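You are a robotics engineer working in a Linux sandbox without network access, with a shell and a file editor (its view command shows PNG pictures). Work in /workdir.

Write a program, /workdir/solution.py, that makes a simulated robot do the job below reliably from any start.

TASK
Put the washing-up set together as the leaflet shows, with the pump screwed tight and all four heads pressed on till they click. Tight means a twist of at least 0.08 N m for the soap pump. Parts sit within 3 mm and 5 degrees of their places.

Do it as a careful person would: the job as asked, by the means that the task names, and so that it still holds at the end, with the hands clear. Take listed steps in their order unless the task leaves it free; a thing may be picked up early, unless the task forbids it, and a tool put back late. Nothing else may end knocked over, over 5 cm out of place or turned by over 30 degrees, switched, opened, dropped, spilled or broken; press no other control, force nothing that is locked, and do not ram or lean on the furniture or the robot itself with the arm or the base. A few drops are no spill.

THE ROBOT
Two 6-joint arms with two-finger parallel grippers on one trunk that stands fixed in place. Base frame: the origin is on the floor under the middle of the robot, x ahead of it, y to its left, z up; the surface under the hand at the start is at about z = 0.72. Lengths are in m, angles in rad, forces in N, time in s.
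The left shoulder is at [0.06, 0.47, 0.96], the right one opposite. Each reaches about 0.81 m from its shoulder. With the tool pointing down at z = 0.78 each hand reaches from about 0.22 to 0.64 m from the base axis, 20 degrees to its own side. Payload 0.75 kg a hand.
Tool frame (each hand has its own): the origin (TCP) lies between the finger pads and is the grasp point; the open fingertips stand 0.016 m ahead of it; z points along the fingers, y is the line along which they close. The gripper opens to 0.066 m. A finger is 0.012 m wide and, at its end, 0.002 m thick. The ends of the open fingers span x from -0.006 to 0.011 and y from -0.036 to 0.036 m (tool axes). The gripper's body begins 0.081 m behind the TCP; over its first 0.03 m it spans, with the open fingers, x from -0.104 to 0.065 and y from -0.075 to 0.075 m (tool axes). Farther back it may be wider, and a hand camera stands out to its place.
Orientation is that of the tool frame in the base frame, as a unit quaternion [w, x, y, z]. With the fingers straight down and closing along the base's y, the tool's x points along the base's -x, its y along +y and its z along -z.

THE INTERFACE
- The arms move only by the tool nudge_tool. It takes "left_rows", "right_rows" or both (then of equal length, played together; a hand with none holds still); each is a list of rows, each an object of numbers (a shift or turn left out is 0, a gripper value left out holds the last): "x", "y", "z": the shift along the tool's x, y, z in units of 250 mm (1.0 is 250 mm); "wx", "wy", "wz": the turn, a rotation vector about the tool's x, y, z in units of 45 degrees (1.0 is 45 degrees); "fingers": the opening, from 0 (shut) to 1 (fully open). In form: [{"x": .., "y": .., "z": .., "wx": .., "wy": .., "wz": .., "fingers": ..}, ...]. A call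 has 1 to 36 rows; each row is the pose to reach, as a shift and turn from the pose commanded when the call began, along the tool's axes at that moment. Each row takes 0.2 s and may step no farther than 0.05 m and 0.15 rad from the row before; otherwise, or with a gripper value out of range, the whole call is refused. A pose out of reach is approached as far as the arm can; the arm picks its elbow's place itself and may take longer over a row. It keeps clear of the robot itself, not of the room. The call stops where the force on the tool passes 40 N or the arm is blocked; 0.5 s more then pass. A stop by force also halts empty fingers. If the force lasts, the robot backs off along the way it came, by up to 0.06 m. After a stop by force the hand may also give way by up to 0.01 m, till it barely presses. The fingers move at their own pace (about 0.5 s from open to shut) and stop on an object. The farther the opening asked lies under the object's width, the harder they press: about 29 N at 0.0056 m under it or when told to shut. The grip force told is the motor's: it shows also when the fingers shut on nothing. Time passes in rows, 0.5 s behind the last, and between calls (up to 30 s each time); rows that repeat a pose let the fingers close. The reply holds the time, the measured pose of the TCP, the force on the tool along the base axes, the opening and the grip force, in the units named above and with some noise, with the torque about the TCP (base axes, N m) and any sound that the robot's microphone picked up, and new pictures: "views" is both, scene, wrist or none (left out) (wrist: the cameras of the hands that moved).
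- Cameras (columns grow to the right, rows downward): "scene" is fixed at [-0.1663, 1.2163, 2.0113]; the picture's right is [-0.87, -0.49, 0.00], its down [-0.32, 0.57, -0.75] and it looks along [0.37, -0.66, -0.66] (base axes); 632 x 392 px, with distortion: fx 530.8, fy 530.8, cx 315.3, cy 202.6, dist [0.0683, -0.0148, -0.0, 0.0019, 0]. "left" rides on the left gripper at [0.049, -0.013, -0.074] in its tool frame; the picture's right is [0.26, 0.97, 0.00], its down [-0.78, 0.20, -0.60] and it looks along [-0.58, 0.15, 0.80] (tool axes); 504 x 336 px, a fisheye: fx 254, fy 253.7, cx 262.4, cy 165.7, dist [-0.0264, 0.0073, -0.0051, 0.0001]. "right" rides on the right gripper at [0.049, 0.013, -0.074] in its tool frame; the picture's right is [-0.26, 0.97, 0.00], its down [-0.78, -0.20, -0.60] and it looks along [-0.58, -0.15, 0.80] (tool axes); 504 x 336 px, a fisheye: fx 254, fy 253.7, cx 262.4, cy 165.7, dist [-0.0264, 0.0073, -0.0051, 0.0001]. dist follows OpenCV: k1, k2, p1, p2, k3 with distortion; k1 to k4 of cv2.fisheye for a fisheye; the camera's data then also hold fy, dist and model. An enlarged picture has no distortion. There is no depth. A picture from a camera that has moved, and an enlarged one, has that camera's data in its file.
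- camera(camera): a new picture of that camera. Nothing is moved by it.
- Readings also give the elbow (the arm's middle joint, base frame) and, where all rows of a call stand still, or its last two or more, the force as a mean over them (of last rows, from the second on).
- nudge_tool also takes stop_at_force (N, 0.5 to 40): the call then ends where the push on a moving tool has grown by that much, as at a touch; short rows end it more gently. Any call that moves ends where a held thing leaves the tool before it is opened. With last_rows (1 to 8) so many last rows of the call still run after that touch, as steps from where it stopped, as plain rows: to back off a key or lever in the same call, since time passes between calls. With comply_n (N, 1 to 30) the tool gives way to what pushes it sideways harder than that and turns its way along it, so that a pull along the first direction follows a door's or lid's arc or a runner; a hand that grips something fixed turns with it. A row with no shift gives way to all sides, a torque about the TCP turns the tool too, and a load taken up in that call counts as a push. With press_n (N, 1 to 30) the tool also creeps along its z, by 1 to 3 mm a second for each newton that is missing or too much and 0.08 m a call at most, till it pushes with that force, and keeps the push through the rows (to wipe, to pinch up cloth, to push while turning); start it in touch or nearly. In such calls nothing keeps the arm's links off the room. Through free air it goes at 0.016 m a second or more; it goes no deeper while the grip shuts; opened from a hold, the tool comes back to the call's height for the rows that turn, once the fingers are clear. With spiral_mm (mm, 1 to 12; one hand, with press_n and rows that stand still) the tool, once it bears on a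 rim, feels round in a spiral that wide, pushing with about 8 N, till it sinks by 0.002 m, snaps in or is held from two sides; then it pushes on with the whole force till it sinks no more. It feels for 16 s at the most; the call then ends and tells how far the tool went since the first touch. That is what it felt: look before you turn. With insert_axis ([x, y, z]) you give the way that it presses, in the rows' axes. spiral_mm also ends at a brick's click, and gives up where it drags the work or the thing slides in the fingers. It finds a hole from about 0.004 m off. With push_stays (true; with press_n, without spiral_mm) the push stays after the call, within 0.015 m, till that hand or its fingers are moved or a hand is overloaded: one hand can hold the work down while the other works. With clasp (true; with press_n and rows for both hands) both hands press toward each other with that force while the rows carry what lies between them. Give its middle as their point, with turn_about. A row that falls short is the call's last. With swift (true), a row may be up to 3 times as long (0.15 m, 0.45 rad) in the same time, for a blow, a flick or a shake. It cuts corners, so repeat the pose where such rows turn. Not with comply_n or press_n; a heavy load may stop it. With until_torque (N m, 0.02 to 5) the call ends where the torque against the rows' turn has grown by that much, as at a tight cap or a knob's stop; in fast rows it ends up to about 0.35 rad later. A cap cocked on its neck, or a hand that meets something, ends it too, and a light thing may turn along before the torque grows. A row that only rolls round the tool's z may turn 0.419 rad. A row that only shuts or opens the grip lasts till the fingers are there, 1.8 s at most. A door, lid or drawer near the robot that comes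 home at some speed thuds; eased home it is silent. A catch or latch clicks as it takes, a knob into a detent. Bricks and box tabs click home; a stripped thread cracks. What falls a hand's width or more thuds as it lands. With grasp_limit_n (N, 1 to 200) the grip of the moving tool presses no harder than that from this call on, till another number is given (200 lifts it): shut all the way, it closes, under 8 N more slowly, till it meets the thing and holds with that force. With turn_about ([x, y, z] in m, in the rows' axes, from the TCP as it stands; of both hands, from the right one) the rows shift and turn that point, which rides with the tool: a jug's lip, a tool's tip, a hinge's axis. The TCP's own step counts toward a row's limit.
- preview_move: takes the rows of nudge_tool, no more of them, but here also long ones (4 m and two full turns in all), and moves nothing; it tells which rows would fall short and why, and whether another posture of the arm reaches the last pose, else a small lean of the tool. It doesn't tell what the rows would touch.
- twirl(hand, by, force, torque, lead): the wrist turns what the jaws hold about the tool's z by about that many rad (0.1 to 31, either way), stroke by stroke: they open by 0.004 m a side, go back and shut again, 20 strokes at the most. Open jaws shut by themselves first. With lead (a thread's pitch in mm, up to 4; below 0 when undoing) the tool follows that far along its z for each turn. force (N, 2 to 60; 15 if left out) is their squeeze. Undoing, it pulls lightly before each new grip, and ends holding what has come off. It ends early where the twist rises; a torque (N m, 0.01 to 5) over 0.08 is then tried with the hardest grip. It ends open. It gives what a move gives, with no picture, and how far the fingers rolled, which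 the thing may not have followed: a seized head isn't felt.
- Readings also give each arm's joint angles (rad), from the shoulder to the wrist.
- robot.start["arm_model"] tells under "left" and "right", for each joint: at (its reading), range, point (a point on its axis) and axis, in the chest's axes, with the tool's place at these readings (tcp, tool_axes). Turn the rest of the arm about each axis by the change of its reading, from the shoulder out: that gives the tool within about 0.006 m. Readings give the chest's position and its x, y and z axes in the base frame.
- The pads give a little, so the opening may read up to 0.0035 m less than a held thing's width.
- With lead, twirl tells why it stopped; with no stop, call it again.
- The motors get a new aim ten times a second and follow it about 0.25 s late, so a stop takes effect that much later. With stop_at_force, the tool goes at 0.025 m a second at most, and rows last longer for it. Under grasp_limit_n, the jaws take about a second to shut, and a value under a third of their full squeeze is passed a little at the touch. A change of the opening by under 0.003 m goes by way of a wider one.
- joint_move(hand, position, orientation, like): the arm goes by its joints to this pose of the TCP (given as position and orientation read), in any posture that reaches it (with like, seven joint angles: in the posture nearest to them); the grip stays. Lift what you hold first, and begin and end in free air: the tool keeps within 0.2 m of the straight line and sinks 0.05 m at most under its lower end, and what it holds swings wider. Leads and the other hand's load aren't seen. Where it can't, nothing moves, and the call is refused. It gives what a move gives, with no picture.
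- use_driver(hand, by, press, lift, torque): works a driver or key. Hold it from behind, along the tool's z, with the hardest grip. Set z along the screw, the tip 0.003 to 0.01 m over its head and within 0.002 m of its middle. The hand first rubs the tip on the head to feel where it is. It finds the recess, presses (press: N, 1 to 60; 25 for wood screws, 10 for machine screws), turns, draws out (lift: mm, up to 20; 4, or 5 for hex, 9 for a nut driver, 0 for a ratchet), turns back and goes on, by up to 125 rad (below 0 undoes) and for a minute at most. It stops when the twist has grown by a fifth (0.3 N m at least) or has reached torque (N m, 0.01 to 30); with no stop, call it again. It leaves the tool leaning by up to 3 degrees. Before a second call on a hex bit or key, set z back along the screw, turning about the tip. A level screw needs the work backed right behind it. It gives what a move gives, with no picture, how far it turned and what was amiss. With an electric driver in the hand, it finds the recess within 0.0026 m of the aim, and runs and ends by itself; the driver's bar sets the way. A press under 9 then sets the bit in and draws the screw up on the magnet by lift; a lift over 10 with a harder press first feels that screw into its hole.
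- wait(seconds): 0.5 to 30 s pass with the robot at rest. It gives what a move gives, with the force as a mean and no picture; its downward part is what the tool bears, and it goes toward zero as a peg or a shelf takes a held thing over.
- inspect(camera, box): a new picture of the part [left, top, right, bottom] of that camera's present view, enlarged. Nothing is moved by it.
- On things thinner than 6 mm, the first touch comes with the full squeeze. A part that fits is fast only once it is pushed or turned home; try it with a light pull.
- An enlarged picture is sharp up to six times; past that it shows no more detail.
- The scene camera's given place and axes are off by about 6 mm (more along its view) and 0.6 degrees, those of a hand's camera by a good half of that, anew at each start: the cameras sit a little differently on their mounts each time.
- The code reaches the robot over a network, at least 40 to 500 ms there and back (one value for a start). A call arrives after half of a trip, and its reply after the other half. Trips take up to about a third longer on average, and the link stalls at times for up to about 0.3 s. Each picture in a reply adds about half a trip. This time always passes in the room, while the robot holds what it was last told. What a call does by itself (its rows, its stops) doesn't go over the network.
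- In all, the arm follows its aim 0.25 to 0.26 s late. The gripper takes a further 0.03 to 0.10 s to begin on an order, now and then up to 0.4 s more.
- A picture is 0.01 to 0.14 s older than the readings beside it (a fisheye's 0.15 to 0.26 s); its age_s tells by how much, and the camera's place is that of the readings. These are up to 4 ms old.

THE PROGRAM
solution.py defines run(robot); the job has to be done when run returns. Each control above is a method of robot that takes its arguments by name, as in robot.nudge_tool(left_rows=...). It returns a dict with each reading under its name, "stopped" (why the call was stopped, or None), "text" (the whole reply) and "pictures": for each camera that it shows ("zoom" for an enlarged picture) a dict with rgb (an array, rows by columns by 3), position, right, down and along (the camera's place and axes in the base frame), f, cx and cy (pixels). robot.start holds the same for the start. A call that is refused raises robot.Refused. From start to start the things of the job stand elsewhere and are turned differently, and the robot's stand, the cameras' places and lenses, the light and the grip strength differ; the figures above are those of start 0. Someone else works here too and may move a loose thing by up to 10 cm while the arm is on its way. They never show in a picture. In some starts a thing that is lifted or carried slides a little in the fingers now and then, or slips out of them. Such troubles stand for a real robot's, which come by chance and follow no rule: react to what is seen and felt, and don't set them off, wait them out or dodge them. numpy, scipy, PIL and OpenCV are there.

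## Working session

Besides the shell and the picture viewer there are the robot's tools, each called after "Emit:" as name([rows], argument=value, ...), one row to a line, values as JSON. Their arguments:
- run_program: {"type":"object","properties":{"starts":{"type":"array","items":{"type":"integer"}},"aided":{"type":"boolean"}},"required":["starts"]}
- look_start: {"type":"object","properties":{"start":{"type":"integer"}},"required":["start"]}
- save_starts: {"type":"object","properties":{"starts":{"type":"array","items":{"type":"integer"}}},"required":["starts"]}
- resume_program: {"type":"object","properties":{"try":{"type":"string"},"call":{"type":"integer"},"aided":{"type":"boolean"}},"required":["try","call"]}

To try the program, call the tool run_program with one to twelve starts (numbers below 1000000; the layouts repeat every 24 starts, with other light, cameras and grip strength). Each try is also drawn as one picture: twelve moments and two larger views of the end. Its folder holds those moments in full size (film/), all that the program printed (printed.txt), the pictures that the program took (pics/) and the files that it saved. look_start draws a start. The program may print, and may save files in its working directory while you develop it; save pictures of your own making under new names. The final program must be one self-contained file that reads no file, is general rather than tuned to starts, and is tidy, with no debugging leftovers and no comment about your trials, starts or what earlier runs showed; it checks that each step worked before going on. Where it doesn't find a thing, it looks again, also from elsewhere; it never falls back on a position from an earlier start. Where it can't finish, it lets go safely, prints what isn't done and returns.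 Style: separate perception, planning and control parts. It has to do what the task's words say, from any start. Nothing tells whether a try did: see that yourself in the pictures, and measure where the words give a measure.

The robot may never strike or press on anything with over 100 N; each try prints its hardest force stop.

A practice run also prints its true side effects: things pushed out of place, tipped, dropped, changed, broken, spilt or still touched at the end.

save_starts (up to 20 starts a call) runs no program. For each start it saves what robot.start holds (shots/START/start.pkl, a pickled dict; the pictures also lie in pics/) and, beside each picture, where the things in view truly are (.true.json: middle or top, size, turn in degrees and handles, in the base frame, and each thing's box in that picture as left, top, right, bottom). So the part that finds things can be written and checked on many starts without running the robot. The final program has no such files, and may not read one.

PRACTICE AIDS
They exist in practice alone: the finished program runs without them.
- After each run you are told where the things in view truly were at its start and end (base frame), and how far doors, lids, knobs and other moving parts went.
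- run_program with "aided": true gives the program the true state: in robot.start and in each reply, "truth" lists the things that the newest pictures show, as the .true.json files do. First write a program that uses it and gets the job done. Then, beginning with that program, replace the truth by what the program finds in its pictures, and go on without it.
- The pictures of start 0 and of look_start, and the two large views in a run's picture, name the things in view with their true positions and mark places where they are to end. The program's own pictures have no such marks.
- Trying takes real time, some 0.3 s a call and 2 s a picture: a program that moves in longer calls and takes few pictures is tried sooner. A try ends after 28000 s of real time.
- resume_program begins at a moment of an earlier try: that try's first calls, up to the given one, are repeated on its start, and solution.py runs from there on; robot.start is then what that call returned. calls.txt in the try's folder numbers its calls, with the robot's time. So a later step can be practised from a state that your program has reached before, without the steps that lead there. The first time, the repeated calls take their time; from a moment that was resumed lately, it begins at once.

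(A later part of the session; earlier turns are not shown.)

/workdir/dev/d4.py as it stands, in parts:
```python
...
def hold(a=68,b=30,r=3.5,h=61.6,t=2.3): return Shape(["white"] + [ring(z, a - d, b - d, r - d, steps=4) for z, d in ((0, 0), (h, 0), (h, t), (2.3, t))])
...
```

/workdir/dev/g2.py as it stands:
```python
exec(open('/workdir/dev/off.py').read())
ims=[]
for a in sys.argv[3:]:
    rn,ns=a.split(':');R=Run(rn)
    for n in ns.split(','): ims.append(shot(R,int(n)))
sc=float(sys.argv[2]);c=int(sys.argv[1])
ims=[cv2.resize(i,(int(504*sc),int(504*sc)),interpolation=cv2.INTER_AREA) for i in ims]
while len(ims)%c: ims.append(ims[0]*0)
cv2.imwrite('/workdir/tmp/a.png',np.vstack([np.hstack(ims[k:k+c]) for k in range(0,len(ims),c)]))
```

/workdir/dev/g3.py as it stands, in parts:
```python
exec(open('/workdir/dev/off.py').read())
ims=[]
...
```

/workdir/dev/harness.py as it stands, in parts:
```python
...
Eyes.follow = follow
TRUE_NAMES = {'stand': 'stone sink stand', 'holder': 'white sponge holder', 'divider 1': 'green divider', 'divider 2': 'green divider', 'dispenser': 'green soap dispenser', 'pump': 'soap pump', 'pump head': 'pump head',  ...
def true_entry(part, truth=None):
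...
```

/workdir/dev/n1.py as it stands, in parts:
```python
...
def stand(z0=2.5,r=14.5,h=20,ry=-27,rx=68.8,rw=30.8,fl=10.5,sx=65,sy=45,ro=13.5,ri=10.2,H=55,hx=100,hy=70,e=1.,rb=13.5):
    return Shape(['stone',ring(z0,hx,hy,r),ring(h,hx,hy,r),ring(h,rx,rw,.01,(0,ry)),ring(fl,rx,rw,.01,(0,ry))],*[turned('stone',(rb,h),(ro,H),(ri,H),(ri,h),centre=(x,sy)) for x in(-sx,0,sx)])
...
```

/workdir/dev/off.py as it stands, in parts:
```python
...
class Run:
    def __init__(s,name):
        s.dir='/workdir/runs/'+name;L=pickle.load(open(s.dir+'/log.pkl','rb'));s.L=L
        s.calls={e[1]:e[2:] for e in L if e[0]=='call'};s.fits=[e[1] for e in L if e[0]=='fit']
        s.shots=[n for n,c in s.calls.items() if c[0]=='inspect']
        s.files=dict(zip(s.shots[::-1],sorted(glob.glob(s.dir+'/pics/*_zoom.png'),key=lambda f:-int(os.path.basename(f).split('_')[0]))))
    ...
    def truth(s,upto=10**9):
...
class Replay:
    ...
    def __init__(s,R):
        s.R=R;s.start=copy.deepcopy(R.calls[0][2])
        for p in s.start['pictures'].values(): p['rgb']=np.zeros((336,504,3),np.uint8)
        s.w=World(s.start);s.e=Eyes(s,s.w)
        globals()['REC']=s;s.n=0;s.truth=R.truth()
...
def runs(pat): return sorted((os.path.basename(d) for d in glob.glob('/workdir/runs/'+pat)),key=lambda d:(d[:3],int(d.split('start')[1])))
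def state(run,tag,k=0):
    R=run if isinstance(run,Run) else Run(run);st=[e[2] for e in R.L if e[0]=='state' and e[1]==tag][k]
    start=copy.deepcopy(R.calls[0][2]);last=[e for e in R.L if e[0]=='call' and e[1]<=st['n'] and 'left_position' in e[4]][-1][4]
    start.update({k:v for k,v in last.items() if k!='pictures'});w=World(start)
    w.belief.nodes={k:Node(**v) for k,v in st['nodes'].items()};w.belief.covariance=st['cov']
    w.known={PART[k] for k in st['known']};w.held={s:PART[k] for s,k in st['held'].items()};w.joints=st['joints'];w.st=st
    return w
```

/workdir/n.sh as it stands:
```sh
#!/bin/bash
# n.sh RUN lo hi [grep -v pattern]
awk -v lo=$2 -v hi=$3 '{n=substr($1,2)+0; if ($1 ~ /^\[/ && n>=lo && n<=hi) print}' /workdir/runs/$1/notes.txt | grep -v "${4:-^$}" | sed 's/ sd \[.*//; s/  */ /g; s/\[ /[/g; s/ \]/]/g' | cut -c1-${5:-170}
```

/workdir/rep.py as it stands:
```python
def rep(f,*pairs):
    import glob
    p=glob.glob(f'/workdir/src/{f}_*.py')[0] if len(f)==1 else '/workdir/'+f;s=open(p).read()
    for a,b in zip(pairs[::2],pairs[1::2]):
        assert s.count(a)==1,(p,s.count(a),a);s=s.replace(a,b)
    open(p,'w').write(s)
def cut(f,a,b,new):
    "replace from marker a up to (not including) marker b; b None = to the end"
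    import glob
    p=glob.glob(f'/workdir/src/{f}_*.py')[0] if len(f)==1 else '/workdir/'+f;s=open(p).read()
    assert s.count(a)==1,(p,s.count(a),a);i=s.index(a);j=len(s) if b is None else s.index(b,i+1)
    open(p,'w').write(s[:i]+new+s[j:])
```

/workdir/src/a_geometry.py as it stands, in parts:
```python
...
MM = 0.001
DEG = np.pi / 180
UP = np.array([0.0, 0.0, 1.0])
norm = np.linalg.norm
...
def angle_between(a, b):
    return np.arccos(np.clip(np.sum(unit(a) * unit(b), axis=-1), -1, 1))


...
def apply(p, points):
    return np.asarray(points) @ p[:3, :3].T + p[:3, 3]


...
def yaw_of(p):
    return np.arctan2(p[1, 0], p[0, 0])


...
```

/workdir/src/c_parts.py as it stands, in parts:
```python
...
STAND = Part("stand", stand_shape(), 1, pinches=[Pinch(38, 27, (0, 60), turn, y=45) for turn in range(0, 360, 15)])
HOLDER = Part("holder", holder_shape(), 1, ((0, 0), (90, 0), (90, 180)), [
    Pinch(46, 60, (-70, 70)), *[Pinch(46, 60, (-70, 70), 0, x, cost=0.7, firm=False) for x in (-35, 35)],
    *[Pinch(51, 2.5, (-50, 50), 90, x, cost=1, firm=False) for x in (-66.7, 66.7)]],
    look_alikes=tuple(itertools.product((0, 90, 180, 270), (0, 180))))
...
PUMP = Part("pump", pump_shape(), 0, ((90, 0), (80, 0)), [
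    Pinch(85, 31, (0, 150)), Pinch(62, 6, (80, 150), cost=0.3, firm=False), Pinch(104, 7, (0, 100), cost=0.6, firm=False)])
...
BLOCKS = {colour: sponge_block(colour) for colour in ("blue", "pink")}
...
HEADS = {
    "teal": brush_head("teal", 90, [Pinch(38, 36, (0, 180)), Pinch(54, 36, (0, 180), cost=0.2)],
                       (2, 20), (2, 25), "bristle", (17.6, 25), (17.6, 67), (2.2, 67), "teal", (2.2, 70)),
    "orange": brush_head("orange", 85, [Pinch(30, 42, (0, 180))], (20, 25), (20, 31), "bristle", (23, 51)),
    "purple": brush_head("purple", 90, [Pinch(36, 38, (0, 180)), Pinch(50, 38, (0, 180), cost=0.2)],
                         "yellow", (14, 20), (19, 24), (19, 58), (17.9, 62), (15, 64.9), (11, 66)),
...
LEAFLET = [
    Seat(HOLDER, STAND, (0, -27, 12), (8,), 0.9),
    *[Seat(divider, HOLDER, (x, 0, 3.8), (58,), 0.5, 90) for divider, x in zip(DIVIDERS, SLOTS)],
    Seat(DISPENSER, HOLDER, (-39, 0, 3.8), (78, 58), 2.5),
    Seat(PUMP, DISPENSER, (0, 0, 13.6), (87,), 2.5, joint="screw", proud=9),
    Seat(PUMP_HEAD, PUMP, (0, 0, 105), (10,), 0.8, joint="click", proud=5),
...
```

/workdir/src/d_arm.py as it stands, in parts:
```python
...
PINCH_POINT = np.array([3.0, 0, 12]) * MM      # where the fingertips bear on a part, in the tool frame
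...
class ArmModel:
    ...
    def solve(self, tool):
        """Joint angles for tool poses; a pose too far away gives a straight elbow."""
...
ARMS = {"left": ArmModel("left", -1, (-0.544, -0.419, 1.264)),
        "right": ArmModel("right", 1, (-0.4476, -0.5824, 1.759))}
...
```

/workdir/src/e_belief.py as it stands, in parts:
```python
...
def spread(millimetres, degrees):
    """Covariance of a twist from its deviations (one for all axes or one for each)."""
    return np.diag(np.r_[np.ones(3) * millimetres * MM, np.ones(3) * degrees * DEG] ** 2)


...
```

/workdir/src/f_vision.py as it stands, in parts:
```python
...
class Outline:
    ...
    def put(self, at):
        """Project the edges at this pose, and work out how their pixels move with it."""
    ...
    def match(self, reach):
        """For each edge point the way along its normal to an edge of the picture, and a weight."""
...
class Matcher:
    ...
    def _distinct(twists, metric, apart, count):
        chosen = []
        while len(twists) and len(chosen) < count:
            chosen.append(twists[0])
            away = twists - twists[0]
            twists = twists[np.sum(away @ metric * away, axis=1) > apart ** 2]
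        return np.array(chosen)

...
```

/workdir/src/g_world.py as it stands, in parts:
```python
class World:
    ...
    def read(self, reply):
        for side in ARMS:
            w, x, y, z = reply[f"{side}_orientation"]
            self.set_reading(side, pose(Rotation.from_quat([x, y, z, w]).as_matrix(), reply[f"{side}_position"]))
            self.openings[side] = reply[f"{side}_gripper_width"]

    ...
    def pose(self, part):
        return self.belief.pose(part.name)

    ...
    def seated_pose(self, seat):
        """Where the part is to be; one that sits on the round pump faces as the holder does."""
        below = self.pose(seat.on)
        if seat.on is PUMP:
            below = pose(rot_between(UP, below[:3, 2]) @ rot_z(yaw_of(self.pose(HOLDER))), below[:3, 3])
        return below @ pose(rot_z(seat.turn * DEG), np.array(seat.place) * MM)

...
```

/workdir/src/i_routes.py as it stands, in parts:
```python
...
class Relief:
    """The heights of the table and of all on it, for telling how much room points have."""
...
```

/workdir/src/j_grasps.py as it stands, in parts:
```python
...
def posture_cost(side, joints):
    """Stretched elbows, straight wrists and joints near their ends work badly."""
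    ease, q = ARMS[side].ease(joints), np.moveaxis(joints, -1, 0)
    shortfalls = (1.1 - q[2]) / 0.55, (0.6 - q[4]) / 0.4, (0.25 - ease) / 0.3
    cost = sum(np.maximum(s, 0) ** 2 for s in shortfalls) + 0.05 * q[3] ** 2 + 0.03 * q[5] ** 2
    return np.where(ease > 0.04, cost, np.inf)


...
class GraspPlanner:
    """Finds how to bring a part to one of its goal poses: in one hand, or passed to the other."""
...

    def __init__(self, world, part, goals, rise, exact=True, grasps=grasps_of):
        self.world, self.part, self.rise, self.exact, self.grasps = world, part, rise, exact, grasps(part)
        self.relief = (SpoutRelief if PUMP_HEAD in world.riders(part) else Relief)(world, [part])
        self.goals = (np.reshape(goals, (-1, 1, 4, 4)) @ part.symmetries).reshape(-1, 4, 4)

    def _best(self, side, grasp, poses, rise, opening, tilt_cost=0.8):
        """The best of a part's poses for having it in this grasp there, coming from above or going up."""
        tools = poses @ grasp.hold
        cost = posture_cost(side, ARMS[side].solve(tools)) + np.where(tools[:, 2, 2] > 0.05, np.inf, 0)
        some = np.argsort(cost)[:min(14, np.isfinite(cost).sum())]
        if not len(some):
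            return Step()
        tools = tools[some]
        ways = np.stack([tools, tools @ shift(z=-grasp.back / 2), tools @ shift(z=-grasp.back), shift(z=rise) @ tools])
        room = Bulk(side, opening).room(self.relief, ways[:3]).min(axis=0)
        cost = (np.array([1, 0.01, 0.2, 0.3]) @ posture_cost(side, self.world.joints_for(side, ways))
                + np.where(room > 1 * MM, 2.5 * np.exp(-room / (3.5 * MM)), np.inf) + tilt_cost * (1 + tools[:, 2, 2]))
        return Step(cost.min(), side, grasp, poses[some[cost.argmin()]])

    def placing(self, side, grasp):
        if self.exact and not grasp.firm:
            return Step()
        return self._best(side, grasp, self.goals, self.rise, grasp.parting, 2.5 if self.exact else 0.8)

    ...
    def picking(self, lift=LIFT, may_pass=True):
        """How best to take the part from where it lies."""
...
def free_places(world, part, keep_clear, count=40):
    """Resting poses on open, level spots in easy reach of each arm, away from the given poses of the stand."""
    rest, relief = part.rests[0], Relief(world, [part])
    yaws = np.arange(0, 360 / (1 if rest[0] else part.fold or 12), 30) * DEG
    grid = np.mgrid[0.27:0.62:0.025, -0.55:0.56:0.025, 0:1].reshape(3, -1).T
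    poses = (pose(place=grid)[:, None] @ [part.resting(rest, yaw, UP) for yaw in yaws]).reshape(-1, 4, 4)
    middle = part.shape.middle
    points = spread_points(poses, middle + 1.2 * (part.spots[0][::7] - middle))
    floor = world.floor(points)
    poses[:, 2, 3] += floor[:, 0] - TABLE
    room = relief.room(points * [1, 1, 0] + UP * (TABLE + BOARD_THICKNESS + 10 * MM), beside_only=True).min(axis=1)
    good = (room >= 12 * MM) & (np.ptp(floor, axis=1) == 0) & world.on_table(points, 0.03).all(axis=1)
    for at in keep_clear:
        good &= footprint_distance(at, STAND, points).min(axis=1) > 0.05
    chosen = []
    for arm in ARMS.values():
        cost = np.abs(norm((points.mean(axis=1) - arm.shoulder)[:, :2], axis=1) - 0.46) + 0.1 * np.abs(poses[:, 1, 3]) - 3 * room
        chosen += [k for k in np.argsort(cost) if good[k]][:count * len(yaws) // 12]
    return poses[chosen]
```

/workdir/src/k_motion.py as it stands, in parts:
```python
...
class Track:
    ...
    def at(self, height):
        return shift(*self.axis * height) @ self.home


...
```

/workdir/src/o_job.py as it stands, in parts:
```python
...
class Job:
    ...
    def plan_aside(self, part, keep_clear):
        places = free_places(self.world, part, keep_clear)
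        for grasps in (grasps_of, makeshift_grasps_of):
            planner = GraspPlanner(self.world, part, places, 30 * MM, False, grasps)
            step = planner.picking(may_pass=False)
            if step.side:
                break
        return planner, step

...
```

View /workdir/tmp/a.png

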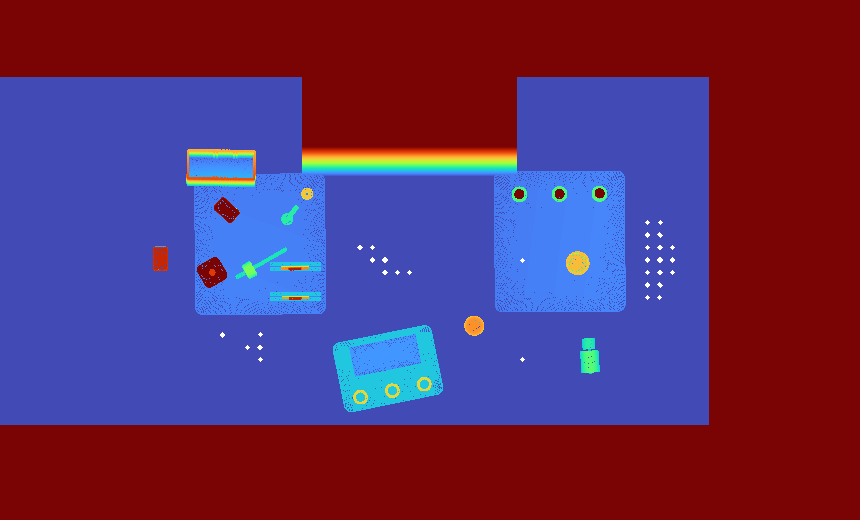

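```bash
cd /workdir && python - <<'E'
from rep import *
rep('j','''    def __init__(self, world, part, goals, rise, exact=True, grasps=grasps_of):
''','''    def __init__(self, world, part, goals, rise, exact=True, grasps=grasps_of, goal_costs=(0,)):
''','''@ part.symmetries).reshape(-1, 4, 4)

    def _best(self, side, grasp, poses, rise, opening, tilt_cost=0.8):''','''@ part.symmetries).reshape(-1, 4, 4)
        self.goal_costs = np.repeat(goal_costs, len(part.symmetries))

    def _best(self, side, grasp, poses, rise, opening, tilt_cost=0.8, extra=0.0):''',
'''        tools = poses @ grasp.hold
        cost = posture_cost(side, ARMS[side].solve(tools)) + np.where(tools[:, 2, 2] > 0.05, np.inf, 0)
''','''        tools, extra = poses @ grasp.hold, np.broadcast_to(extra, len(poses))
        cost = extra + posture_cost(side, ARMS[side].solve(tools)) + np.where(tools[:, 2, 2] > 0.05, np.inf, 0)
''','''        cost = (np.array([1, 0.01, 0.2, 0.3]) @ posture_cost''','''        cost = (extra[some] + np.array([1, 0.01, 0.2, 0.3]) @ posture_cost''',
'''2.5 if self.exact else 0.8)''','''2.5 if self.exact else 0.8, self.goal_costs)''',
'''    """Resting poses on open, level spots in easy reach of each arm, away from the given poses of the stand."""''',
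'''    """Resting poses on open, level spots away from the given poses of the stand, and how awkward each is to take up."""''')
cut('j','''    chosen = []
    for arm in ARMS.values():
        cost = np.abs(norm''',None,'''    chosen, costs = [], []
    for arm in ARMS.values():
        distance = norm((points.mean(axis=1) - arm.shoulder)[:, :2], axis=1)
        cost = ((distance - 0.44) / 0.13) ** 4 + 0.3 * np.abs(poses[:, 1, 3]) + 25 * (Relief.RADII[-1] - room)
        some = [k for k in np.argsort(cost) if good[k]][:count * len(yaws) // 12]
        chosen, costs = chosen + some, costs + list(cost[some])
    return poses[chosen], np.array(costs)
''')
rep('o','''        places = free_places(self.world, part, keep_clear)
''','''        places, costs = free_places(self.world, part, keep_clear)
''','''30 * MM, False, grasps)''','''30 * MM, False, grasps, costs)''')
E
cat > dev/g4.py <<'E'
exec(open('/workdir/dev/off.py').read())
R=Run('032_start13')
def desc(st):
    if not st.side: return 'none'
    T = st.at @ st.grasp.hold; p = apply(st.grasp.hold, PINCH_POINT) / MM
    return f"{st.cost:.1f} {st.side[0]} p{p.round().astype(int)} a{angle_between(st.grasp.hold[:3,2],-UP)/DEG:.0f} t{angle_between(T[:3,2],-UP)/DEG:.0f} at {st.at[:3,3]} yaw {yaw_of(st.at)/DEG:.0f}"
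for tag,k,part in (('holder',0,HOLDER),('stand',2,HOLDER),('holder',0,PUMP),('holder',0,BLOCKS['pink']),('holder',0,HEADS['teal'])):
    w=state(R,tag,k)
    P,c=free_places(w,part,[w.pose(STAND)])
    G=GraspPlanner(w,part,P,.03,False,grasps_of,c);s=G.picking(may_pass=False);print(part.name,len(P),desc(s))
    p=G.placing(s.side,s.grasp);print('   ->',desc(p));w.put(part,p.at,spread(1,1))
    seat=[s for s in LEAFLET if s.part is part][0]
    if part is HOLDER: print('   ',desc(GraspPlanner(w,part,w.seated_pose(seat),seat.hover).picking()))
E
python dev/g4.py
```

```text
holder 80 2.4 l p[-67   0  51] a40 t27 at [0.7  0.38 0.73] yaw -91
   -> 1.3 l p[-67   0  51] a40 t40 at [0.32 0.25 0.72] yaw 180
    0.1 l p[ 0  0 46] a0 t0 at [0.32 0.25 0.72] yaw 180
holder 80 1.2 r p[ 0  0 46] a40 t41 at [0.52 0.05 0.72] yaw -120
   -> 0.4 r p[ 0  0 46] a40 t40 at [ 0.44 -0.48  0.72] yaw 0
    0.2 r p[ 0  0 46] a10 t10 at [ 0.44 -0.48  0.72] yaw 0
pump 80 0.8 l p[ 0  0 85] a100 t10 at [0.54 0.25 0.74] yaw 93
   -> 0.7 l p[ 0  0 85] a100 t18 at [0.41 0.15 0.74] yaw -150
pink block 40 0.2 l p[ 0  0 72] a10 t10 at [0.62 0.37 0.73] yaw 137
   -> 0.2 l p[ 0  0 72] a10 t10 at [0.37 0.25 0.72] yaw 180
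teal head 6 noneTraceback (most recent call last):
  File "/workdir/dev/g4.py", line 11, in <module>
    p=G.placing(s.side,s.grasp);print('   ->',desc(p));w.put(part,p.at,spread(1,1))
  File "<string>", line 1714, in placing
AttributeError: 'NoneType' object has no attribute 'parting'
```

```bash
cd /workdir && for f in runs/*/notes.txt; do awk -v f=$f '/PLAN/{p=$0; if($0!~/none/)c++} /grip (left|right) 0.0 ->/{g++} /TROUBLE.*left the tool|TROUBLE.*not seen in the hand/{print f, "grips", g, p, "|", $1, $7,$8,$9,$10}' $f; done | cut -c1-170; echo; for f in runs/02[5-9]*/notes.txt runs/03*/notes.txt; do echo -n "$(basename $(dirname $f)):$(grep -c 'grip .* 0.0 ->' $f) "; done
```

```text
runs/025_start0/notes.txt grips 2  | [388] stopped in row 3
runs/028_start17/notes.txt grips 7 [315] PLAN pump exact 2.2 l p[ 0  0 85] a40 t48 | [325] stopped in row 2
runs/032_start13/notes.txt grips 5 [180] PLAN holder aside 1.1 l p[67  0 51] a20 t20 | [195] stopped in row 1
runs/032_start8/notes.txt grips 3 [123] PLAN holder exact 1.3 l p[ 0  0 46] a30 t30 | [137] stopped in row 8

025_start0:2 026_start0:12 028_start1:24 028_start13:3 028_start17:16 028_start3:33 028_start7:25 028_start9:3 029_start3:0 030_start3:0 031_start3:0 032_start0:24 032_start13:23 032_start2:23 032_start4:28 032_start5:26 032_start6:21 032_start8:19 032_start9:25 
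```

```bash
cd /workdir && ./n.sh 032_start8 120 150 "XX" 160 | cut -c1-150; ./n.sh 032_start13 188 196 "XX" 160 | cut -c1-150;  ./n.sh 028_start17 320 326 "XX" 160| cut -c1-150; cat > dev/g5.py <<'E'
exec(open('/workdir/dev/off.py').read())
import re
for rn in runs('028*')+runs('032*'):
    out=[]
    for l in open(f'runs/{rn}/notes.txt'):
        m=re.match(r'\[(\d+)\]\s+see (.) (.*) q (\S+) sur (\S+) d \[(.*?)\]',l)
        if m:
            d=np.array(m[6].split(),float)
            if int(m[1])>70 and (norm(d[:3])>4.5 or norm(d[3:5])>5) and m[3]!='stand': out.append(f"{m[1]}:{m[3]}:{norm(d[:3]):.0f}/{norm(d[3:5]):.0f}")
    print(rn,' '.join(out))
E
python dev/g5.py
```

```text
[123] FIND holder 2 0.49 [638 122 730] tilt 0 yaw -36 true-err [-4. -7. 1.] tilt 0 yaw -36.0
[123] see l holder q 0.79 sur 1.84 d [1.48 0.91 -0.94 0.16 -0.59 -0.17]
[123] PLAN holder exact 1.3 l p[0 0 46] a30 t30
[125] see l holder q 0.74 sur 2.91 d [-0.37 -0.99 0.03 -0.1 0.11 0.15]
[126] line l miss [0.83 1.71 -2.58] [0.2 0.3 0.3] z 824.04 F [-13.4, 7.9, 1.4]
[127] line l miss [0.48 0.99 -0.75] [0.1 0. 0.1] z 822.23 F [-8.8, 5.7, 3.1]
[127] lower to 39.01 h 39.56 lat [0.25 1.15 -0.27]
[128] line l miss [2.44 -1.11 2.31] [-0.1 -0.2 -0.1] z 808.43 F [-11.6, 7.4, 3.0]
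[129] line l miss [-2.45 0.51 -0.16] [0.1 0.2 -0.2] z 799.05 F [-15.2, 9.4, 2.0]
[130] line l miss [1.26 0.75 0.] [-0.1 -0. 0.2] z 787.76 F [-12.4, 7.4, 2.7]
[130] lower to 0.0 h 0.29 lat [1.14 0.84 0.26]
[131] see l holder q 0.66 sur 0.67 d [-0.22 0.27 -0.46 0.08 0.25 0.12]
[132] grip left 0.0 -> 59.2 33.0
[133] line l miss [1.01 0.15 3.31] [-0.1 -0.2 0.2] z 804.44 F [8.4, -5.7, -8.1]
[134] line l miss [-0.12 -1.46 2.62] [-0.2 -0.5 -0.1] z 825.14 F [9.3, -5.3, -7.1]
[135] see l holder q 0.65 sur 2.58 d [1.29 -0.56 0.02 -0.01 0. 0.31]
[136] see l holder q 0.65 sur 0.24 d [0.15 -0.07 -0.1 0.01 -0.02 -0.01]
[137] TEXT nudge_tool stopped in row 8 (left hand): the held thing left the tool; the commanded pose is now the measured one ['stopped in row 8 (left 
[137] TROUBLE a move ended early: stopped in row 8 (left hand): the held thing left the tool; the commanded pose is now the measured one
[138] grip left 66.0 -> 66.0 0.1
[139] line l miss [-3.42 -0.57 -2.77] [0.1 0.8 -0.1] z 989.42 F [11.6, -9.0, -1.6]
[140] STATE stand cpu 68 real 341
[144] FIND stand 2 0.65 [308 -15 720] tilt 0 yaw -90 true-err [-4. -3. 1.] tilt 0 yaw -89.0
[144] see r stand q 0.82 sur 0.86 d [0.61 0.18 -0.51 0. 0.02 -0.04]
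[188] grip left 0.0 -> 2.3 26.7
[189] line l miss [1.62 -1.05 4.93] [-0.4 -0.4 -0.1] z 798.34 F [2.0, -1.4, -8.0]
[190] line l miss [-0.73 0.74 -0.11] [-0.1 -0. -0.2] z 823.37 F [1.9, -2.1, -9.0]
[191] see l holder q 0.76 sur 0.74 d [-0.49 0.34 -0.44 -0.39 0.3 0.21]
[192] see l holder q 0.76 sur 0.04 d [-0.01 0.02 -0.01 -0.01 0.03 -0.]
[194] see l holder q 0.55 sur 45.71 d [0.22 -10.12 -16.86 -7.49 0.83 -6.89]
[195] TEXT nudge_tool stopped in row 1 (left hand): the held thing left the tool; the commanded pose is now the measured one ['stopped in row 1 (left 
[195] TROUBLE a move ended early: stopped in row 1 (left hand): the held thing left the tool; the commanded pose is now the measured one
[196] grip left 10.5 -> 10.1 0.0
[320] line l miss [0.4 0.91 0.07] [0.2 -0. -0.1] z 763.34 F [-10.0, 4.3, 4.9]
[321] line l miss [0.24 -0.25 0.39] [-0.4 0. -0.] z 756.62 F [-9.7, 4.2, 5.5]
[321] lower to 0.0 h -0.25 lat [0.38 -0.13 0.23]
[322] see l pump q 0.76 sur 1.95 d [-0.11 -1.12 0.14 0.38 -0.16 -0.17]
[323] grip left 0.0 -> 29.5 32.6
[324] line l miss [-2.9 1.39 -4.27] [0.2 0.7 0.3] z 780.38 F [8.9, -4.6, -5.4]
[325] TEXT nudge_tool stopped in row 2 (left hand): the held thing left the tool; the commanded pose is now the measured one ['stopped in row 2 (left 
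[325] TROUBLE a move ended early: stopped in row 2 (left hand): the held thing left the tool; the commanded pose is now the measured one
[326] grip left 39.0 -> 38.9 0.1
028_start1 
028_start3 310:dispenser:6/1 607:pump head:8/1 616:pump head:7/1 617:pump head:7/3 626:pump head:5/1 669:blue block:5/3 875:holder:5/1 917:holder:6/3 1009:holder:6/3
028_start7 
028_start9 
028_start13 
028_start17 639:pink block:19/2 646:pink block:8/6
032_start0 
032_start2 156:divider 1:10/1
032_start4 353:dispenser:6/1 416:pump:6/2 453:pump:6/2 491:pump:6/2 810:holder:7/1 1174:pink block:6/1
032_start5 422:pump:5/1 648:pump head:10/1 660:pump head:7/1
032_start6 
032_start8 610:pump head:5/2 627:pump head:6/1
032_start9 920:teal head:5/2 960:orange head:5/2 962:orange head:3/7
032_start13 194:holder:20/8 651:holder:8/0 747:holder:10/0
```

```bash
cd /workdir && grep -n "STATE pump head\|STATE blue" runs/032_start9/notes.txt; grep "PRESSED" runs/032_start9/notes.txt | head -1; cat dev/q2.py; n=$(grep "PRESSED" runs/032_start9/notes.txt | head -1 | tr -d '[]' | cut -d' ' -f1); ./n.sh 032_start9 $((n-22)) $((n+3)) "XX" 150
```

```text
641:[593] STATE pump head cpu 109 real 1039
690:[634] STATE blue block cpu 121 real 1115
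[627] PRESSED
# q2.py RUN lo hi name: true pose in the stand's frame, when it changes
import sys, pickle, numpy as np
L = pickle.load(open(f'/workdir/runs/{sys.argv[1]}/log.pkl', 'rb'))
lo, hi = int(sys.argv[2]), int(sys.argv[3]); names = sys.argv[4:]
last = None; T = {}; out = []
for e in L:
    if e[0] == 'call' and e[4].get('truth'):
        for t in e[4]['truth']: T[t['name']] = t
        if not lo <= e[1] <= hi: continue
        S = T['stone sink stand']; a = np.radians(S['yaw']); R = np.array([[np.cos(a), np.sin(a)], [-np.sin(a), np.cos(a)]])
        s = ' '.join("(%.0f %.0f %d y%d t%d)" % (*(R @ np.subtract(t['centre'], S['centre'])[:2] * 1000), t['centre'][2] * 1000, (t.get('yaw', 0) - S['yaw'] + 180) % 360 - 180, t.get('tilt', 0)) for n in names for t in e[4]['truth'] if n in t['name'])
        if s and s != last: out.append(f"{e[1]}{s}"); last = s
print(' '.join(out))
[605] grip left 0.0 -> 20.3 33.4
[606] line l miss [-0.45 0.15 0.82] [-0. 0.2 -0.2] z 762.76 F [1.1, -1.6, -6.9]
[607] line l miss [-1.83 1.08 -1.65] [0.3 0.6 0.1] z 785.24 F [7.3, -6.3, -6.1]
[608] see l pump head q 0.73 sur 4.84 d [1.45 -0.77 -0.19 0.43 -0.06 -0.83]
[609] see l pump head q 0.74 sur 0.82 d [0.43 -0.11 -0.45 0.01 -0.03 -0.11]
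[611] see l pump head q 0.72 sur 1.72 d [0.03 -0.1 0.17 -0.77 -0.54 -0.13]
[611] view r head 60 pitch 75 d 0.22 room 44 [0.44 0.87 1.16 1.07 1.78 -1.01]
[613] see r pump q 0.64 sur 1.36 d [0.2 0.25 0.57 0.91 0.13 0.02]
[613] see r pump head q 0.57 sur 0.49 d [-0.35 0.27 0.11 -0.56 -0.23 0.08]
[613] view r head 0 pitch 65 d 0.22 room 28 [0.68 0.02 2.45 1.91 0.69 -1.2]
[615] see r pump q 0.63 sur 7.2 d [-0.93 0.99 -0.16 -0.37 -0.41 0.44]
[615] see r pump head q 0.59 sur 2.53 d [-0.3 0.66 -0.22 0.81 2.11 -2.7]
[616] line l miss [-3.32 -4.41 3.84] [-0. -0.4 -0.4] z 889.31 F [1.1, -0.7, 4.1]
[616] lower to 15.0 h 12.35 lat [-3.23 -4.38 -0.03]
[617] line l miss [-0.25 -0.65 0.33] [-0.1 0.1 0.1] z 889.61 F [-6.6, 10.3, -1.1]
[618] line l miss [0.47 -0.31 0.16] [-0.1 0.3 -0.] z 886.44 F [1.3, -1.7, 4.1]
[619] line l miss [0.04 -0.2 -0.95] [-0. 0.1 0.1] z 884.39 F [-5.1, 10.1, 3.8]
[620] line l miss [-0.12 -0.02 -2.51] [-0. -0.2 -0.] z 883.95 F [-1.6, 2.8, 6.0]
[621] line l miss [-0.92 1.96 -3.49] [0.4 0.3 0.] z 882.94 F [2.3, -4.1, 7.7]
[621] lower to 6.0 h 5.99 lat [-0.98 2.02 0.01]
[622] line l miss [0.33 -0.73 -1.78] [-0.3 0.1 0.1] z 881.7 F [-1.3, 2.4, 2.3]
[623] line l miss [-0.16 0.34 -4.3] [0.2 -0.2 0.1] z 881.74 F [0.7, -1.1, 7.4]
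[624] line l miss [-0.34 0.73 -6.81] [0.2 0.3 -0.] z 881.75 F [-3.8, 6.6, 6.2]
[624] CAUGHT to 0.0 h 4.8 lat [-0.42 0.72 0.]
[625] TEXT nudge_tool None ['heard: snap']
[626] grip left 29.5 -> 29.2 0.1
[627] line l miss [2.18 -2.13 0.5] [-0.8 -0.7 0.] z 910.79 F [4.6, -7.9, -4.0]
[627] PRESSED
[628] see l pump q 0.76 sur 2.67 d [-2.01 0.12 2.66 0.06 0.77 0.8]
[628] see l pump head q 0.73 sur 0.77 d [0.15 -0.34 -0.51 -0.03 0.03 1.11]
[629] see r pump q 0.61 sur 4.53 d [1.12 -1.03 -1.28 -0.04 -0.37 -0.16]
[629] see r pump head q 0.61 sur 2.36 d [1.36 2.49 -0.56 0.55 -0.94 -1.53]
[629] FITTED pump head [1. 0.8 0.8] [0.1 -1. 0.6]
```

```bash
cd /workdir && for r in 4 5; do n=$(grep "all the way down" runs/032_start$r/notes.txt | head -1 | tr -d '[]' | cut -d' ' -f1); echo == $r; ./n.sh 032_start$r $((n-45)) $((n+1)) "line" 130 | tail -22; grep -c "all the way down" runs/032_start$r/notes.txt; done
```

```text
== 4
[387] see l pump q 0.67 sur 8.21 d [-1.93 -1.31 -1.08 0.07 -0.24 0.19]
[388] lower to 29.68 h 30.0 lat [-0.78 1.53 0.14]
[391] lower to 0.0 h 0.86 lat [-1.19 1.19 -0.3]
[392] see l pump q 0.76 sur 2.68 d [-0.65 -1.01 0.35 -0.25 0.65 0.05]
[393] grip left 0.0 -> 29.7 33.3
[396] see l pump q 0.73 sur 0.95 d [-0.55 0.68 -0.66 -0.33 0.48 0.68]
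[397] see l pump q 0.75 sur 0.07 d [-0.13 0.05 0.03 -0.02 -0.01 0.06]
[399] see l pump q 0.75 sur 0.91 d [0.57 0.75 -0.07 0.52 -0.43 -0.01]
[399] view r head 45 pitch 55 d 0.22 room 25 [0.44 0.65 1.65 1.16 1.4 -0.3]
[401] see r dispenser q 0.73 sur 1.82 d [0.57 -0.74 -0.36 0.02 -0.02 -0.35]
[401] see r pump q 0.84 sur 3.74 d [-0.55 -0.63 -1.83 0.01 0.25 0.09]
[401] view r head -30 pitch 45 d 0.27 room 36 [1.24 -0.07 2.12 -0.29 0.55 1.35]
[403] see r dispenser q 0.72 sur 1.28 d [-0.21 0.77 0.21 0.11 0.05 -0.44]
[403] see r pump q 0.89 sur 2.59 d [-0.34 1.02 0.51 0.53 0.2 0.04]
[405] lower to 92.0 h 91.0 lat [-0.64 0.49 0.]
[408] lower to 83.0 h 82.74 lat [0.82 -0.13 -0.]
[414] lower to 17.0 h 17.37 lat [-0.22 0.16 0.]
[415] see l pump q 0.75 sur 1.89 d [0.56 1.1 0.2 0.77 -0.33 0.13]
[416] see r dispenser q 0.68 sur 6.08 d [0.09 -0.75 -0.14 -0.11 0.09 -0.1]
[416] see r pump q 0.68 sur 2.9 d [-4.91 -2.3 2.07 -0.2 1.73 0.38]
[421] CAUGHT to 9.3 h 14.07 lat [-0.05 1.17 0.]
[421] TROUBLE the pump does not go all the way down
2
== 5
[393] see r pump q 0.68 sur 2.93 d [-0.43 -0.67 -0.47 0.1 -0.1 -0.19]
[394] lower to 35.54 h 35.84 lat [0.14 1.47 1.25]
[397] lower to 0.0 h 0.08 lat [0.05 -0.16 -0.07]
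[398] see r pump q 0.72 sur 0.3 d [-0.29 0.23 -0.22 0.04 0.05 -0.]
[399] grip right 0.0 -> 30.1 22.9
[402] see r pump q 0.72 sur 1.43 d [0.37 -0.83 2.19 0.76 -1.5 -0.81]
[403] see r pump q 0.73 sur 0.17 d [-0.18 -0.13 -0.01 -0.01 0.02 -0.03]
[405] see r pump q 0.8 sur 0.31 d [0.18 -0.07 -0.29 -0.04 -0.12 -0.01]
[405] view l head -41 pitch 65 d 0.22 room 21 [0.54 0.5 1.77 1.05 1.24 -1.32]
[407] see l dispenser q 0.77 sur 0.51 d [0.06 -0.16 -0.41 0.06 -0.01 -0.24]
[407] see l pump q 0.9 sur 2.06 d [-1.86 1.14 -1.09 0.96 1.19 0.1]
[407] view l head 19 pitch 45 d 0.27 room 34 [1.22 -0.1 2.09 -0.1 0.66 0.63]
[409] see l dispenser q 0.76 sur 0.73 d [-0.51 -0.29 0.3 -0.05 0.01 0.03]
[409] see l pump q 0.92 sur 2.91 d [0.4 1.18 -0.25 0.27 -0.18 0.09]
[411] lower to 92.0 h 91.37 lat [-0.94 0.1 0.]
[414] lower to 83.0 h 82.25 lat [0.18 0.57 -0.]
[420] lower to 17.0 h 17.43 lat [-0.59 -1. 0.]
[421] see r pump q 0.75 sur 2.3 d [1.31 -0.98 0.04 -0.68 -0.87 -0.02]
[422] see l dispenser q 0.74 sur 3.61 d [-0.15 -0.06 0.66 -0.01 0.01 0.08]
[422] see l pump q 0.69 sur 2.88 d [-4.25 1.86 2.57 0.02 1.49 0.29]
[425] CAUGHT to 9.3 h 13.13 lat [-0.68 -1.09 0.]
[425] TROUBLE the pump does not go all the way down
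1
```

```bash
cd /workdir && python dev/q2.py 032_start9 610 700 "pump head"; python dev/q2.py 032_start8 590 700 "pump head";  python dev/q2.py 032_start0 500 700 "pump head"; python dev/q2.py 032_start4 404 520 "soap pump"; python dev/q2.py 032_start5 410 480 "soap pump"; ./n.sh 032_start4 416 422 "see" 130; python dev/g2.py 4 0.65 032_start4:415,416,453 032_start5:422 032_start9:615,628,629 032_start8:627
```

```text
610(-40 -36 895 y-1 t2) 612(-39 -35 893 y-1 t2) 614(-39 -35 892 y-1 t2) 616(-33 -34 876 y2 t2) 617(-39 -36 877 y2 t2) 618(-39 -36 874 y2 t2) 619(-39 -36 872 y2 t2) 620(-39 -36 871 y2 t2) 621(-39 -38 870 y2 t2) 622(-39 -36 869 y2 t1) 623(-39 -37 869 y2 t2) 625(-39 -36 866 y2 t2)
590(-185 118 730 y120 t0) 600(-186 119 730 y120 t0) 601(-187 120 746 y120 t0) 602(-186 120 771 y120 t1) 605(-41 -43 896 y-1 t1) 607(-42 -43 895 y-1 t1) 609(-42 -43 893 y-1 t1) 611(-41 -40 880 y0 t2) 612(-41 -40 878 y0 t2) 613(-40 -40 876 y0 t2) 614(-41 -40 876 y0 t2) 615(-41 -40 877 y0 t2) 616(-41 -40 878 y0 t2) 618(-38 -41 880 y0 t2) 619(-39 -42 880 y0 t2) 620(-39 -42 877 y0 t2) 621(-38 -40 876 y0 t2) 622(-38 -40 874 y0 t2) 625(-42 -42 880 y0 t2) 627(-41 -42 881 y0 t2) 628(-39 -41 880 y0 t2) 629(-39 -43 879 y0 t2) 630(-39 -43 877 y0 t2) 631(-40 -41 875 y0 t2) 632(-39 -40 875 y1 t2) 633(-38 -40 874 y0 t2) 634(-41 -41 883 y0 t2) 635(-41 -41 884 y0 t2) 637(-38 -41 883 y-1 t2) 638(-39 -43 880 y-1 t2) 639(-39 -43 878 y-1 t2) 640(-39 -43 877 y-1 t2) 641(-39 -42 877 y-1 t2) 642(-38 -42 878 y-1 t2) 645(-39 -41 877 y-1 t2) 646(-38 -41 874 y-1 t2) 647(-38 -40 874 y-1 t2) 648(-38 -41 874 y-1 t2) 649(-42 -43 881 y-1 t2) 652(-41 -42 880 y-1 t1) 653(-43 -38 880 y-1 t2) 654(-42 -38 880 y-1 t2) 655(-42 -39 879 y-1 t2) 656(-42 -38 879 y-1 t2) 657(-43 -38 877 y-1 t2) 658(-43 -39 877 y-1 t2) 659(-42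 -39 878 y-1 t2) 660(-41 -39 876 y-1 t2) 661(-42 -40 873 y-1 t1) 662(-42 -40 871 y-1 t1) 663(-42 -40 870 y-1 t1) 664(-39 -39 869 y-1 t2) 665(-41 -40 867 y-1 t1) 667(-41 -39 865 y-1 t1) 668(-42 -40 865 y-1 t1) 684(-41 -39 865 y-1 t2) 687(-40 -37 866 y0 t2) 689(-41 -38 867 y0 t2) 695(-41 -38 866 y1 t1) 696(-40 -38 867 y1 t1) 697(-39 -37 869 y1 t2) 698(-40 -37 868 y1 t1) 699(-40 -37 865 y1 t1)
500(-12 -281 730 y121 t0) 518(-12 -282 730 y114 t2) 519(-12 -283 748 y114 t2) 520(-12 -281 770 y114 t2) 523(213 -288 771 y27 t1) 525(212 -286 763 y29 t2) 526(213 -287 753 y30 t3) 527(216 -287 744 y30 t2) 528(215 -288 740 y30 t2) 529(215 -289 739 y30 t3) 531(214 -289 739 y30 t3) 532(214 -289 739 y30 t0) 544(213 -290 739 y31 t0) 545(212 -291 760 y31 t1) 546(214 -290 778 y30 t0) 548(213 -291 778 y30 t0) 549(-38 -39 893 y0 t1) 551(-38 -40 893 y0 t1) 553(-38 -40 892 y0 t1) 555(-41 -41 884 y1 t1) 556(-38 -38 878 y1 t2) 557(-39 -37 877 y0 t2) 558(-40 -37 875 y0 t2) 560(-40 -37 872 y0 t2) 562(-40 -37 871 y0 t2) 563(-41 -37 870 y0 t2) 564(-38 -38 871 y0 t2) 565(-40 -37 870 y0 t2) 566(-40 -37 870 y0 t1) 567(-39 -38 864 y1 t2) 569(-39 -38 864 y0 t1)
404(-38 -30 901 y-50 t1) 405(-40 -28 898 y-50 t0) 406(-39 -27 894 y-50 t0) 407(-40 -26 891 y-51 t0) 408(-40 -26 890 y-51 t0) 409(-41 -28 879 y-50 t0) 410(-41 -27 868 y-51 t0) 411(-40 -26 855 y-51 t0) 412(-41 -28 843 y-51 t0) 413(-40 -28 831 y-50 t0) 414(-40 -27 825 y-50 t0) 416(-40 -27 824 y-50 t0) 417(-39 -27 819 y-50 t1) 419(-38 -30 821 y-50 t2) 420(-39 -29 820 y-50 t1) 421(-40 -29 820 y-50 t1) 422(-38 -29 840 y-50 t1) 423(-39 -31 866 y-50 t1) 424(-39 -28 890 y-50 t1) 425(-40 -30 913 y-50 t2) 426(-40 -30 916 y-50 t2) 427(385 -60 1083 y-127 t61) 428(386 -60 1083 y-127 t61) 430(386 -59 1083 y-127 t61) 434(-41 -21 911 y-53 t2) 436(-42 -23 911 y-53 t2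) 440(-40 -29 899 y-52 t0) 441(-40 -28 899 y-52 t0) 442(-40 -28 898 y-52 t0) 443(-41 -28 895 y-53 t0) 444(-40 -26 892 y-53 t0) 445(-40 -26 887 y-52 t0) 446(-40 -27 876 y-53 t0) 447(-40 -28 864 y-53 t0) 448(-41 -28 853 y-52 t0) 449(-39 -26 840 y-52 t0) 450(-39 -27 828 y-53 t0) 451(-40 -28 824 y-52 t0) 452(-40 -27 823 y-52 t0) 454(-38 -28 819 y-52 t1) 455(-38 -31 822 y-52 t2) 456(-39 -31 822 y-52 t2) 457(-38 -29 821 y-52 t1) 458(-38 -29 820 y-52 t1) 459(-40 -29 820 y-52 t1) 461(-35 -30 840 y-53 t1) 462(-38 -30 864 y-53 t2) 463(-41 -31 890 y-52 t2) 464(-40 -29 914 y-52 t1) 465(-41 -30 915 y-52 t2) 466(385 -61 1080 y-127 t61) 467(386 -61 1080 y-127 t61) 469(386 -60 1080 y-127 t61) 473(-43 -24 913 y-53 t1) 475(-43 -25 913 y-53 t1) 479(-41 -28 904 y-52 t0) 480(-40 -27 898 y-53 t0) 481(-40 -27 895 y-53 t0) 482(-40 -27 892 y-53 t0) 483(-40 -27 888 y-52 t0) 484(-40 -28 878 y-52 t0) 485(-40 -28 866 y-52 t0) 486(-40 -27 855 y-52 t0) 487(-40 -27 842 y-52 t0) 488(-41 -28 831 y-53 t0) 489(-41 -28 823 y-52 t0) 492(-39 -28 819 y-52 t1) 493(-39 -27 819 y-52 t1) 494(-40 -29 819 y-52 t1) 495(-39 -29 820 y-52 t1) 496(-39 -30 820 y-52 t2) 497(-39 -28 816 y-52 t1) 498(-39 -29 816 y-52 t0) 499(-39 -29 816 y-51 t0) 500(-40 -29 816 y-51 t0) 518(-40 -29 817 y-51 t1) 519(-40 -29 817 y-55 t1) 520(-40 -28 817 y-60 t1)
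410(-38 -25 902 y-75 t0) 411(-38 -26 899 y-75 t0) 412(-38 -27 896 y-75 t0) 414(-38 -27 890 y-75 t0) 415(-38 -27 880 y-76 t0) 416(-38 -25 867 y-75 t0) 417(-39 -28 855 y-75 t0) 418(-38 -28 841 y-76 t1) 419(-38 -27 830 y-75 t0) 420(-38 -25 825 y-75 t0) 423(-36 -26 820 y-75 t0) 424(-36 -26 819 y-75 t1) 425(-38 -25 819 y-76 t3) 426(-37 -27 840 y-75 t3) 427(-38 -25 865 y-75 t3) 428(-40 -25 890 y-75 t4) 429(-38 -25 914 y-76 t4) 430(-38 -25 915 y-76 t3) 431(338 -210 1076 y-34 t48) 434(339 -210 1076 y-34 t48) 437(338 -211 1076 y-34 t48) 438(-41 -30 910 y-74 t1) 440(-41 -29 910 y-74 t1) 444(-38 -25 901 y-75 t1) 445(-36 -25 897 y-75 t0) 446(-38 -26 897 y-74 t0) 447(-38 -27 896 y-74 t0) 448(-38 -25 892 y-74 t0) 449(-38 -25 891 y-75 t0) 450(-38 -25 889 y-74 t0) 451(-38 -27 877 y-74 t1) 452(-38 -26 865 y-75 t1) 453(-38 -25 854 y-75 t0) 454(-38 -26 841 y-74 t0) 455(-38 -26 829 y-74 t0) 456(-38 -26 824 y-75 t0) 458(-38 -26 823 y-75 t0) 459(-40 -27 820 y-75 t1) 460(-39 -26 817 y-75 t1) 461(-38 -27 816 y-75 t0)
[417] line l miss [2.08 -0.09 2.32] [0.3 -0.4 0.] z 851.46 F [10.8, -10.9, -5.6]
[418] line l miss [1.85 -0.08 0.74] [0.2 -0.3 -0.1] z 851.56 F [3.3, -3.5, -6.3]
[419] line l miss [-0.57 0.09 -1.] [0. 0.2 0.1] z 853.38 F [-4.0, 2.0, -2.3]
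[420] line l miss [-0.3 -0.25 -1.97] [0.3 -0.2 -0.3] z 852.27 F [0.0, 0.9, 4.7]
[421] line l miss [-0.08 1.14 -4.56] [0.2 -0.2 -0.2] z 852.37 F [-9.2, 8.9, 5.5]
[421] CAUGHT to 9.3 h 14.07 lat [-0.05 1.17 0.]
[421] TROUBLE the pump does not go all the way down
[422] line l miss [0.42 -1.86 3.17] [-0.4 0. 0.2] z 872.6 F [1.2, -2.3, -6.7]
```

View /workdir/tmp/a.png

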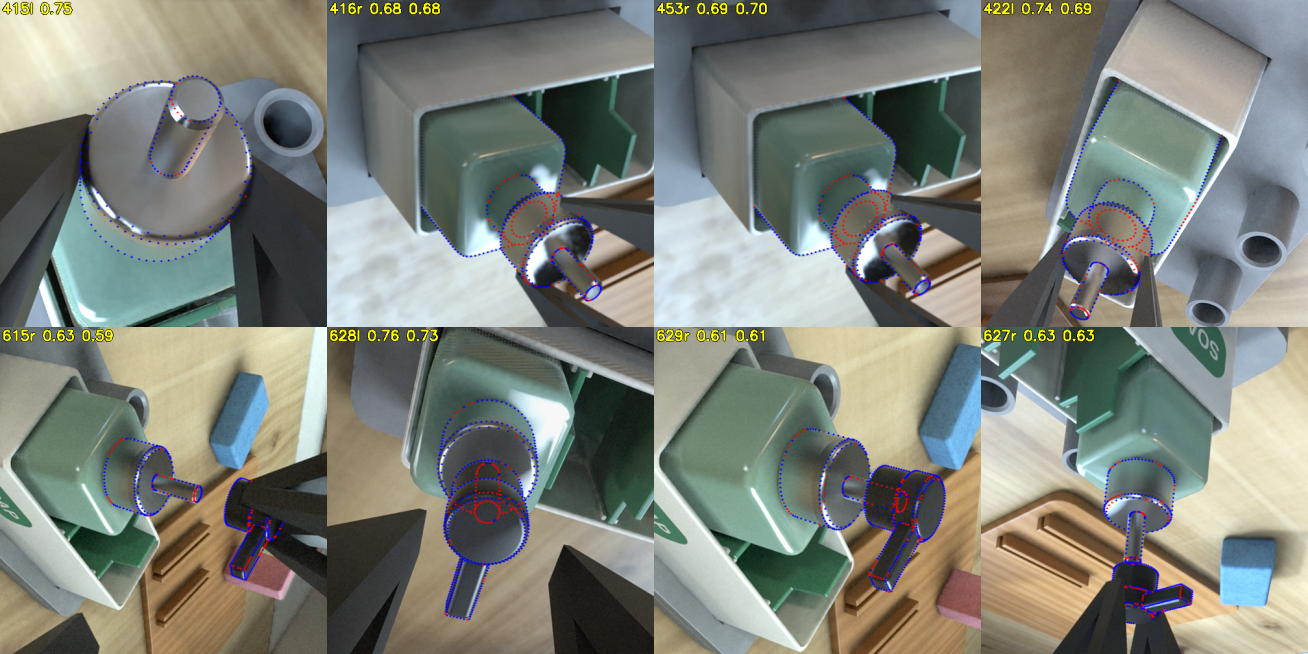

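```bash
cd /workdir && cat > dev/g6.py <<'E'
exec(open('/workdir/dev/off.py').read())
import re
for rn in runs('02[6-9]*')+runs('03*'):
    out=[];R=None
    for l in open(f'runs/{rn}/notes.txt'):
        m=re.match(r'\[(\d+)\]\s+(lower|CAUGHT) to (9.3|17.0) h (\S+) lat (.*)',l)
        if m:
            R=R or Run(rn);T=R.truth(int(m[1]));p=T['soap pump'][0];d=T['green soap dispenser'][0]
            out.append(f"{m[2][0]}{float(m[4]):.1f}/{(p['centre'][2]-.807)/MM:.0f}{(np.subtract(p['centre'],d['centre'])[:2]/MM).round().astype(int)}")
    if out: print(rn,' '.join(out))
E
python dev/g6.py
```

```text
Traceback (most recent call last):
  File "/workdir/dev/g6.py", line 5, in <module>
    for l in open(f'runs/{rn}/notes.txt'):
             ~~~~^^^^^^^^^^^^^^^^^^^^^^^^
FileNotFoundError: [Errno 2] No such file or directory: 'runs/027_start0/notes.txt'
```

```bash
cd /workdir && sed -i "s/runs('02\[6-9\]\*')/runs('02[0-68]*')/" dev/g6.py && python dev/g6.py
```

```text
028_start1 l17.3/18[0 1] l9.6/10[0 1]
028_start3 l16.6/17[0 1] l8.8/9[0 0]
028_start7 l16.3/17[1 0] l10.2/11[0 1]
028_start17 l16.4/16[1 0] l9.6/10[0 0]
032_start0 l16.1/17[0 0] l9.5/11[0 0]
032_start2 l17.4/18[1 0] l9.5/10[0 0]
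032_start4 l17.4/18[0 0] C14.1/13[2 1] l16.5/17[1 0] C14.7/13[2 0] l16.1/16[ 1 -1] l10.2/9[0 0]
032_start5 l17.4/18[1 1] C13.1/12[1 0] l17.3/17[1 0] l10.2/10[0 1]
032_start6 l16.5/17[ 1 -1] l8.1/9[0 0]
032_start8 l15.8/15[ 1 -1] l9.9/10[-1  0]
032_start9 l17.9/18[0 0] l10.1/11[1 0]
```

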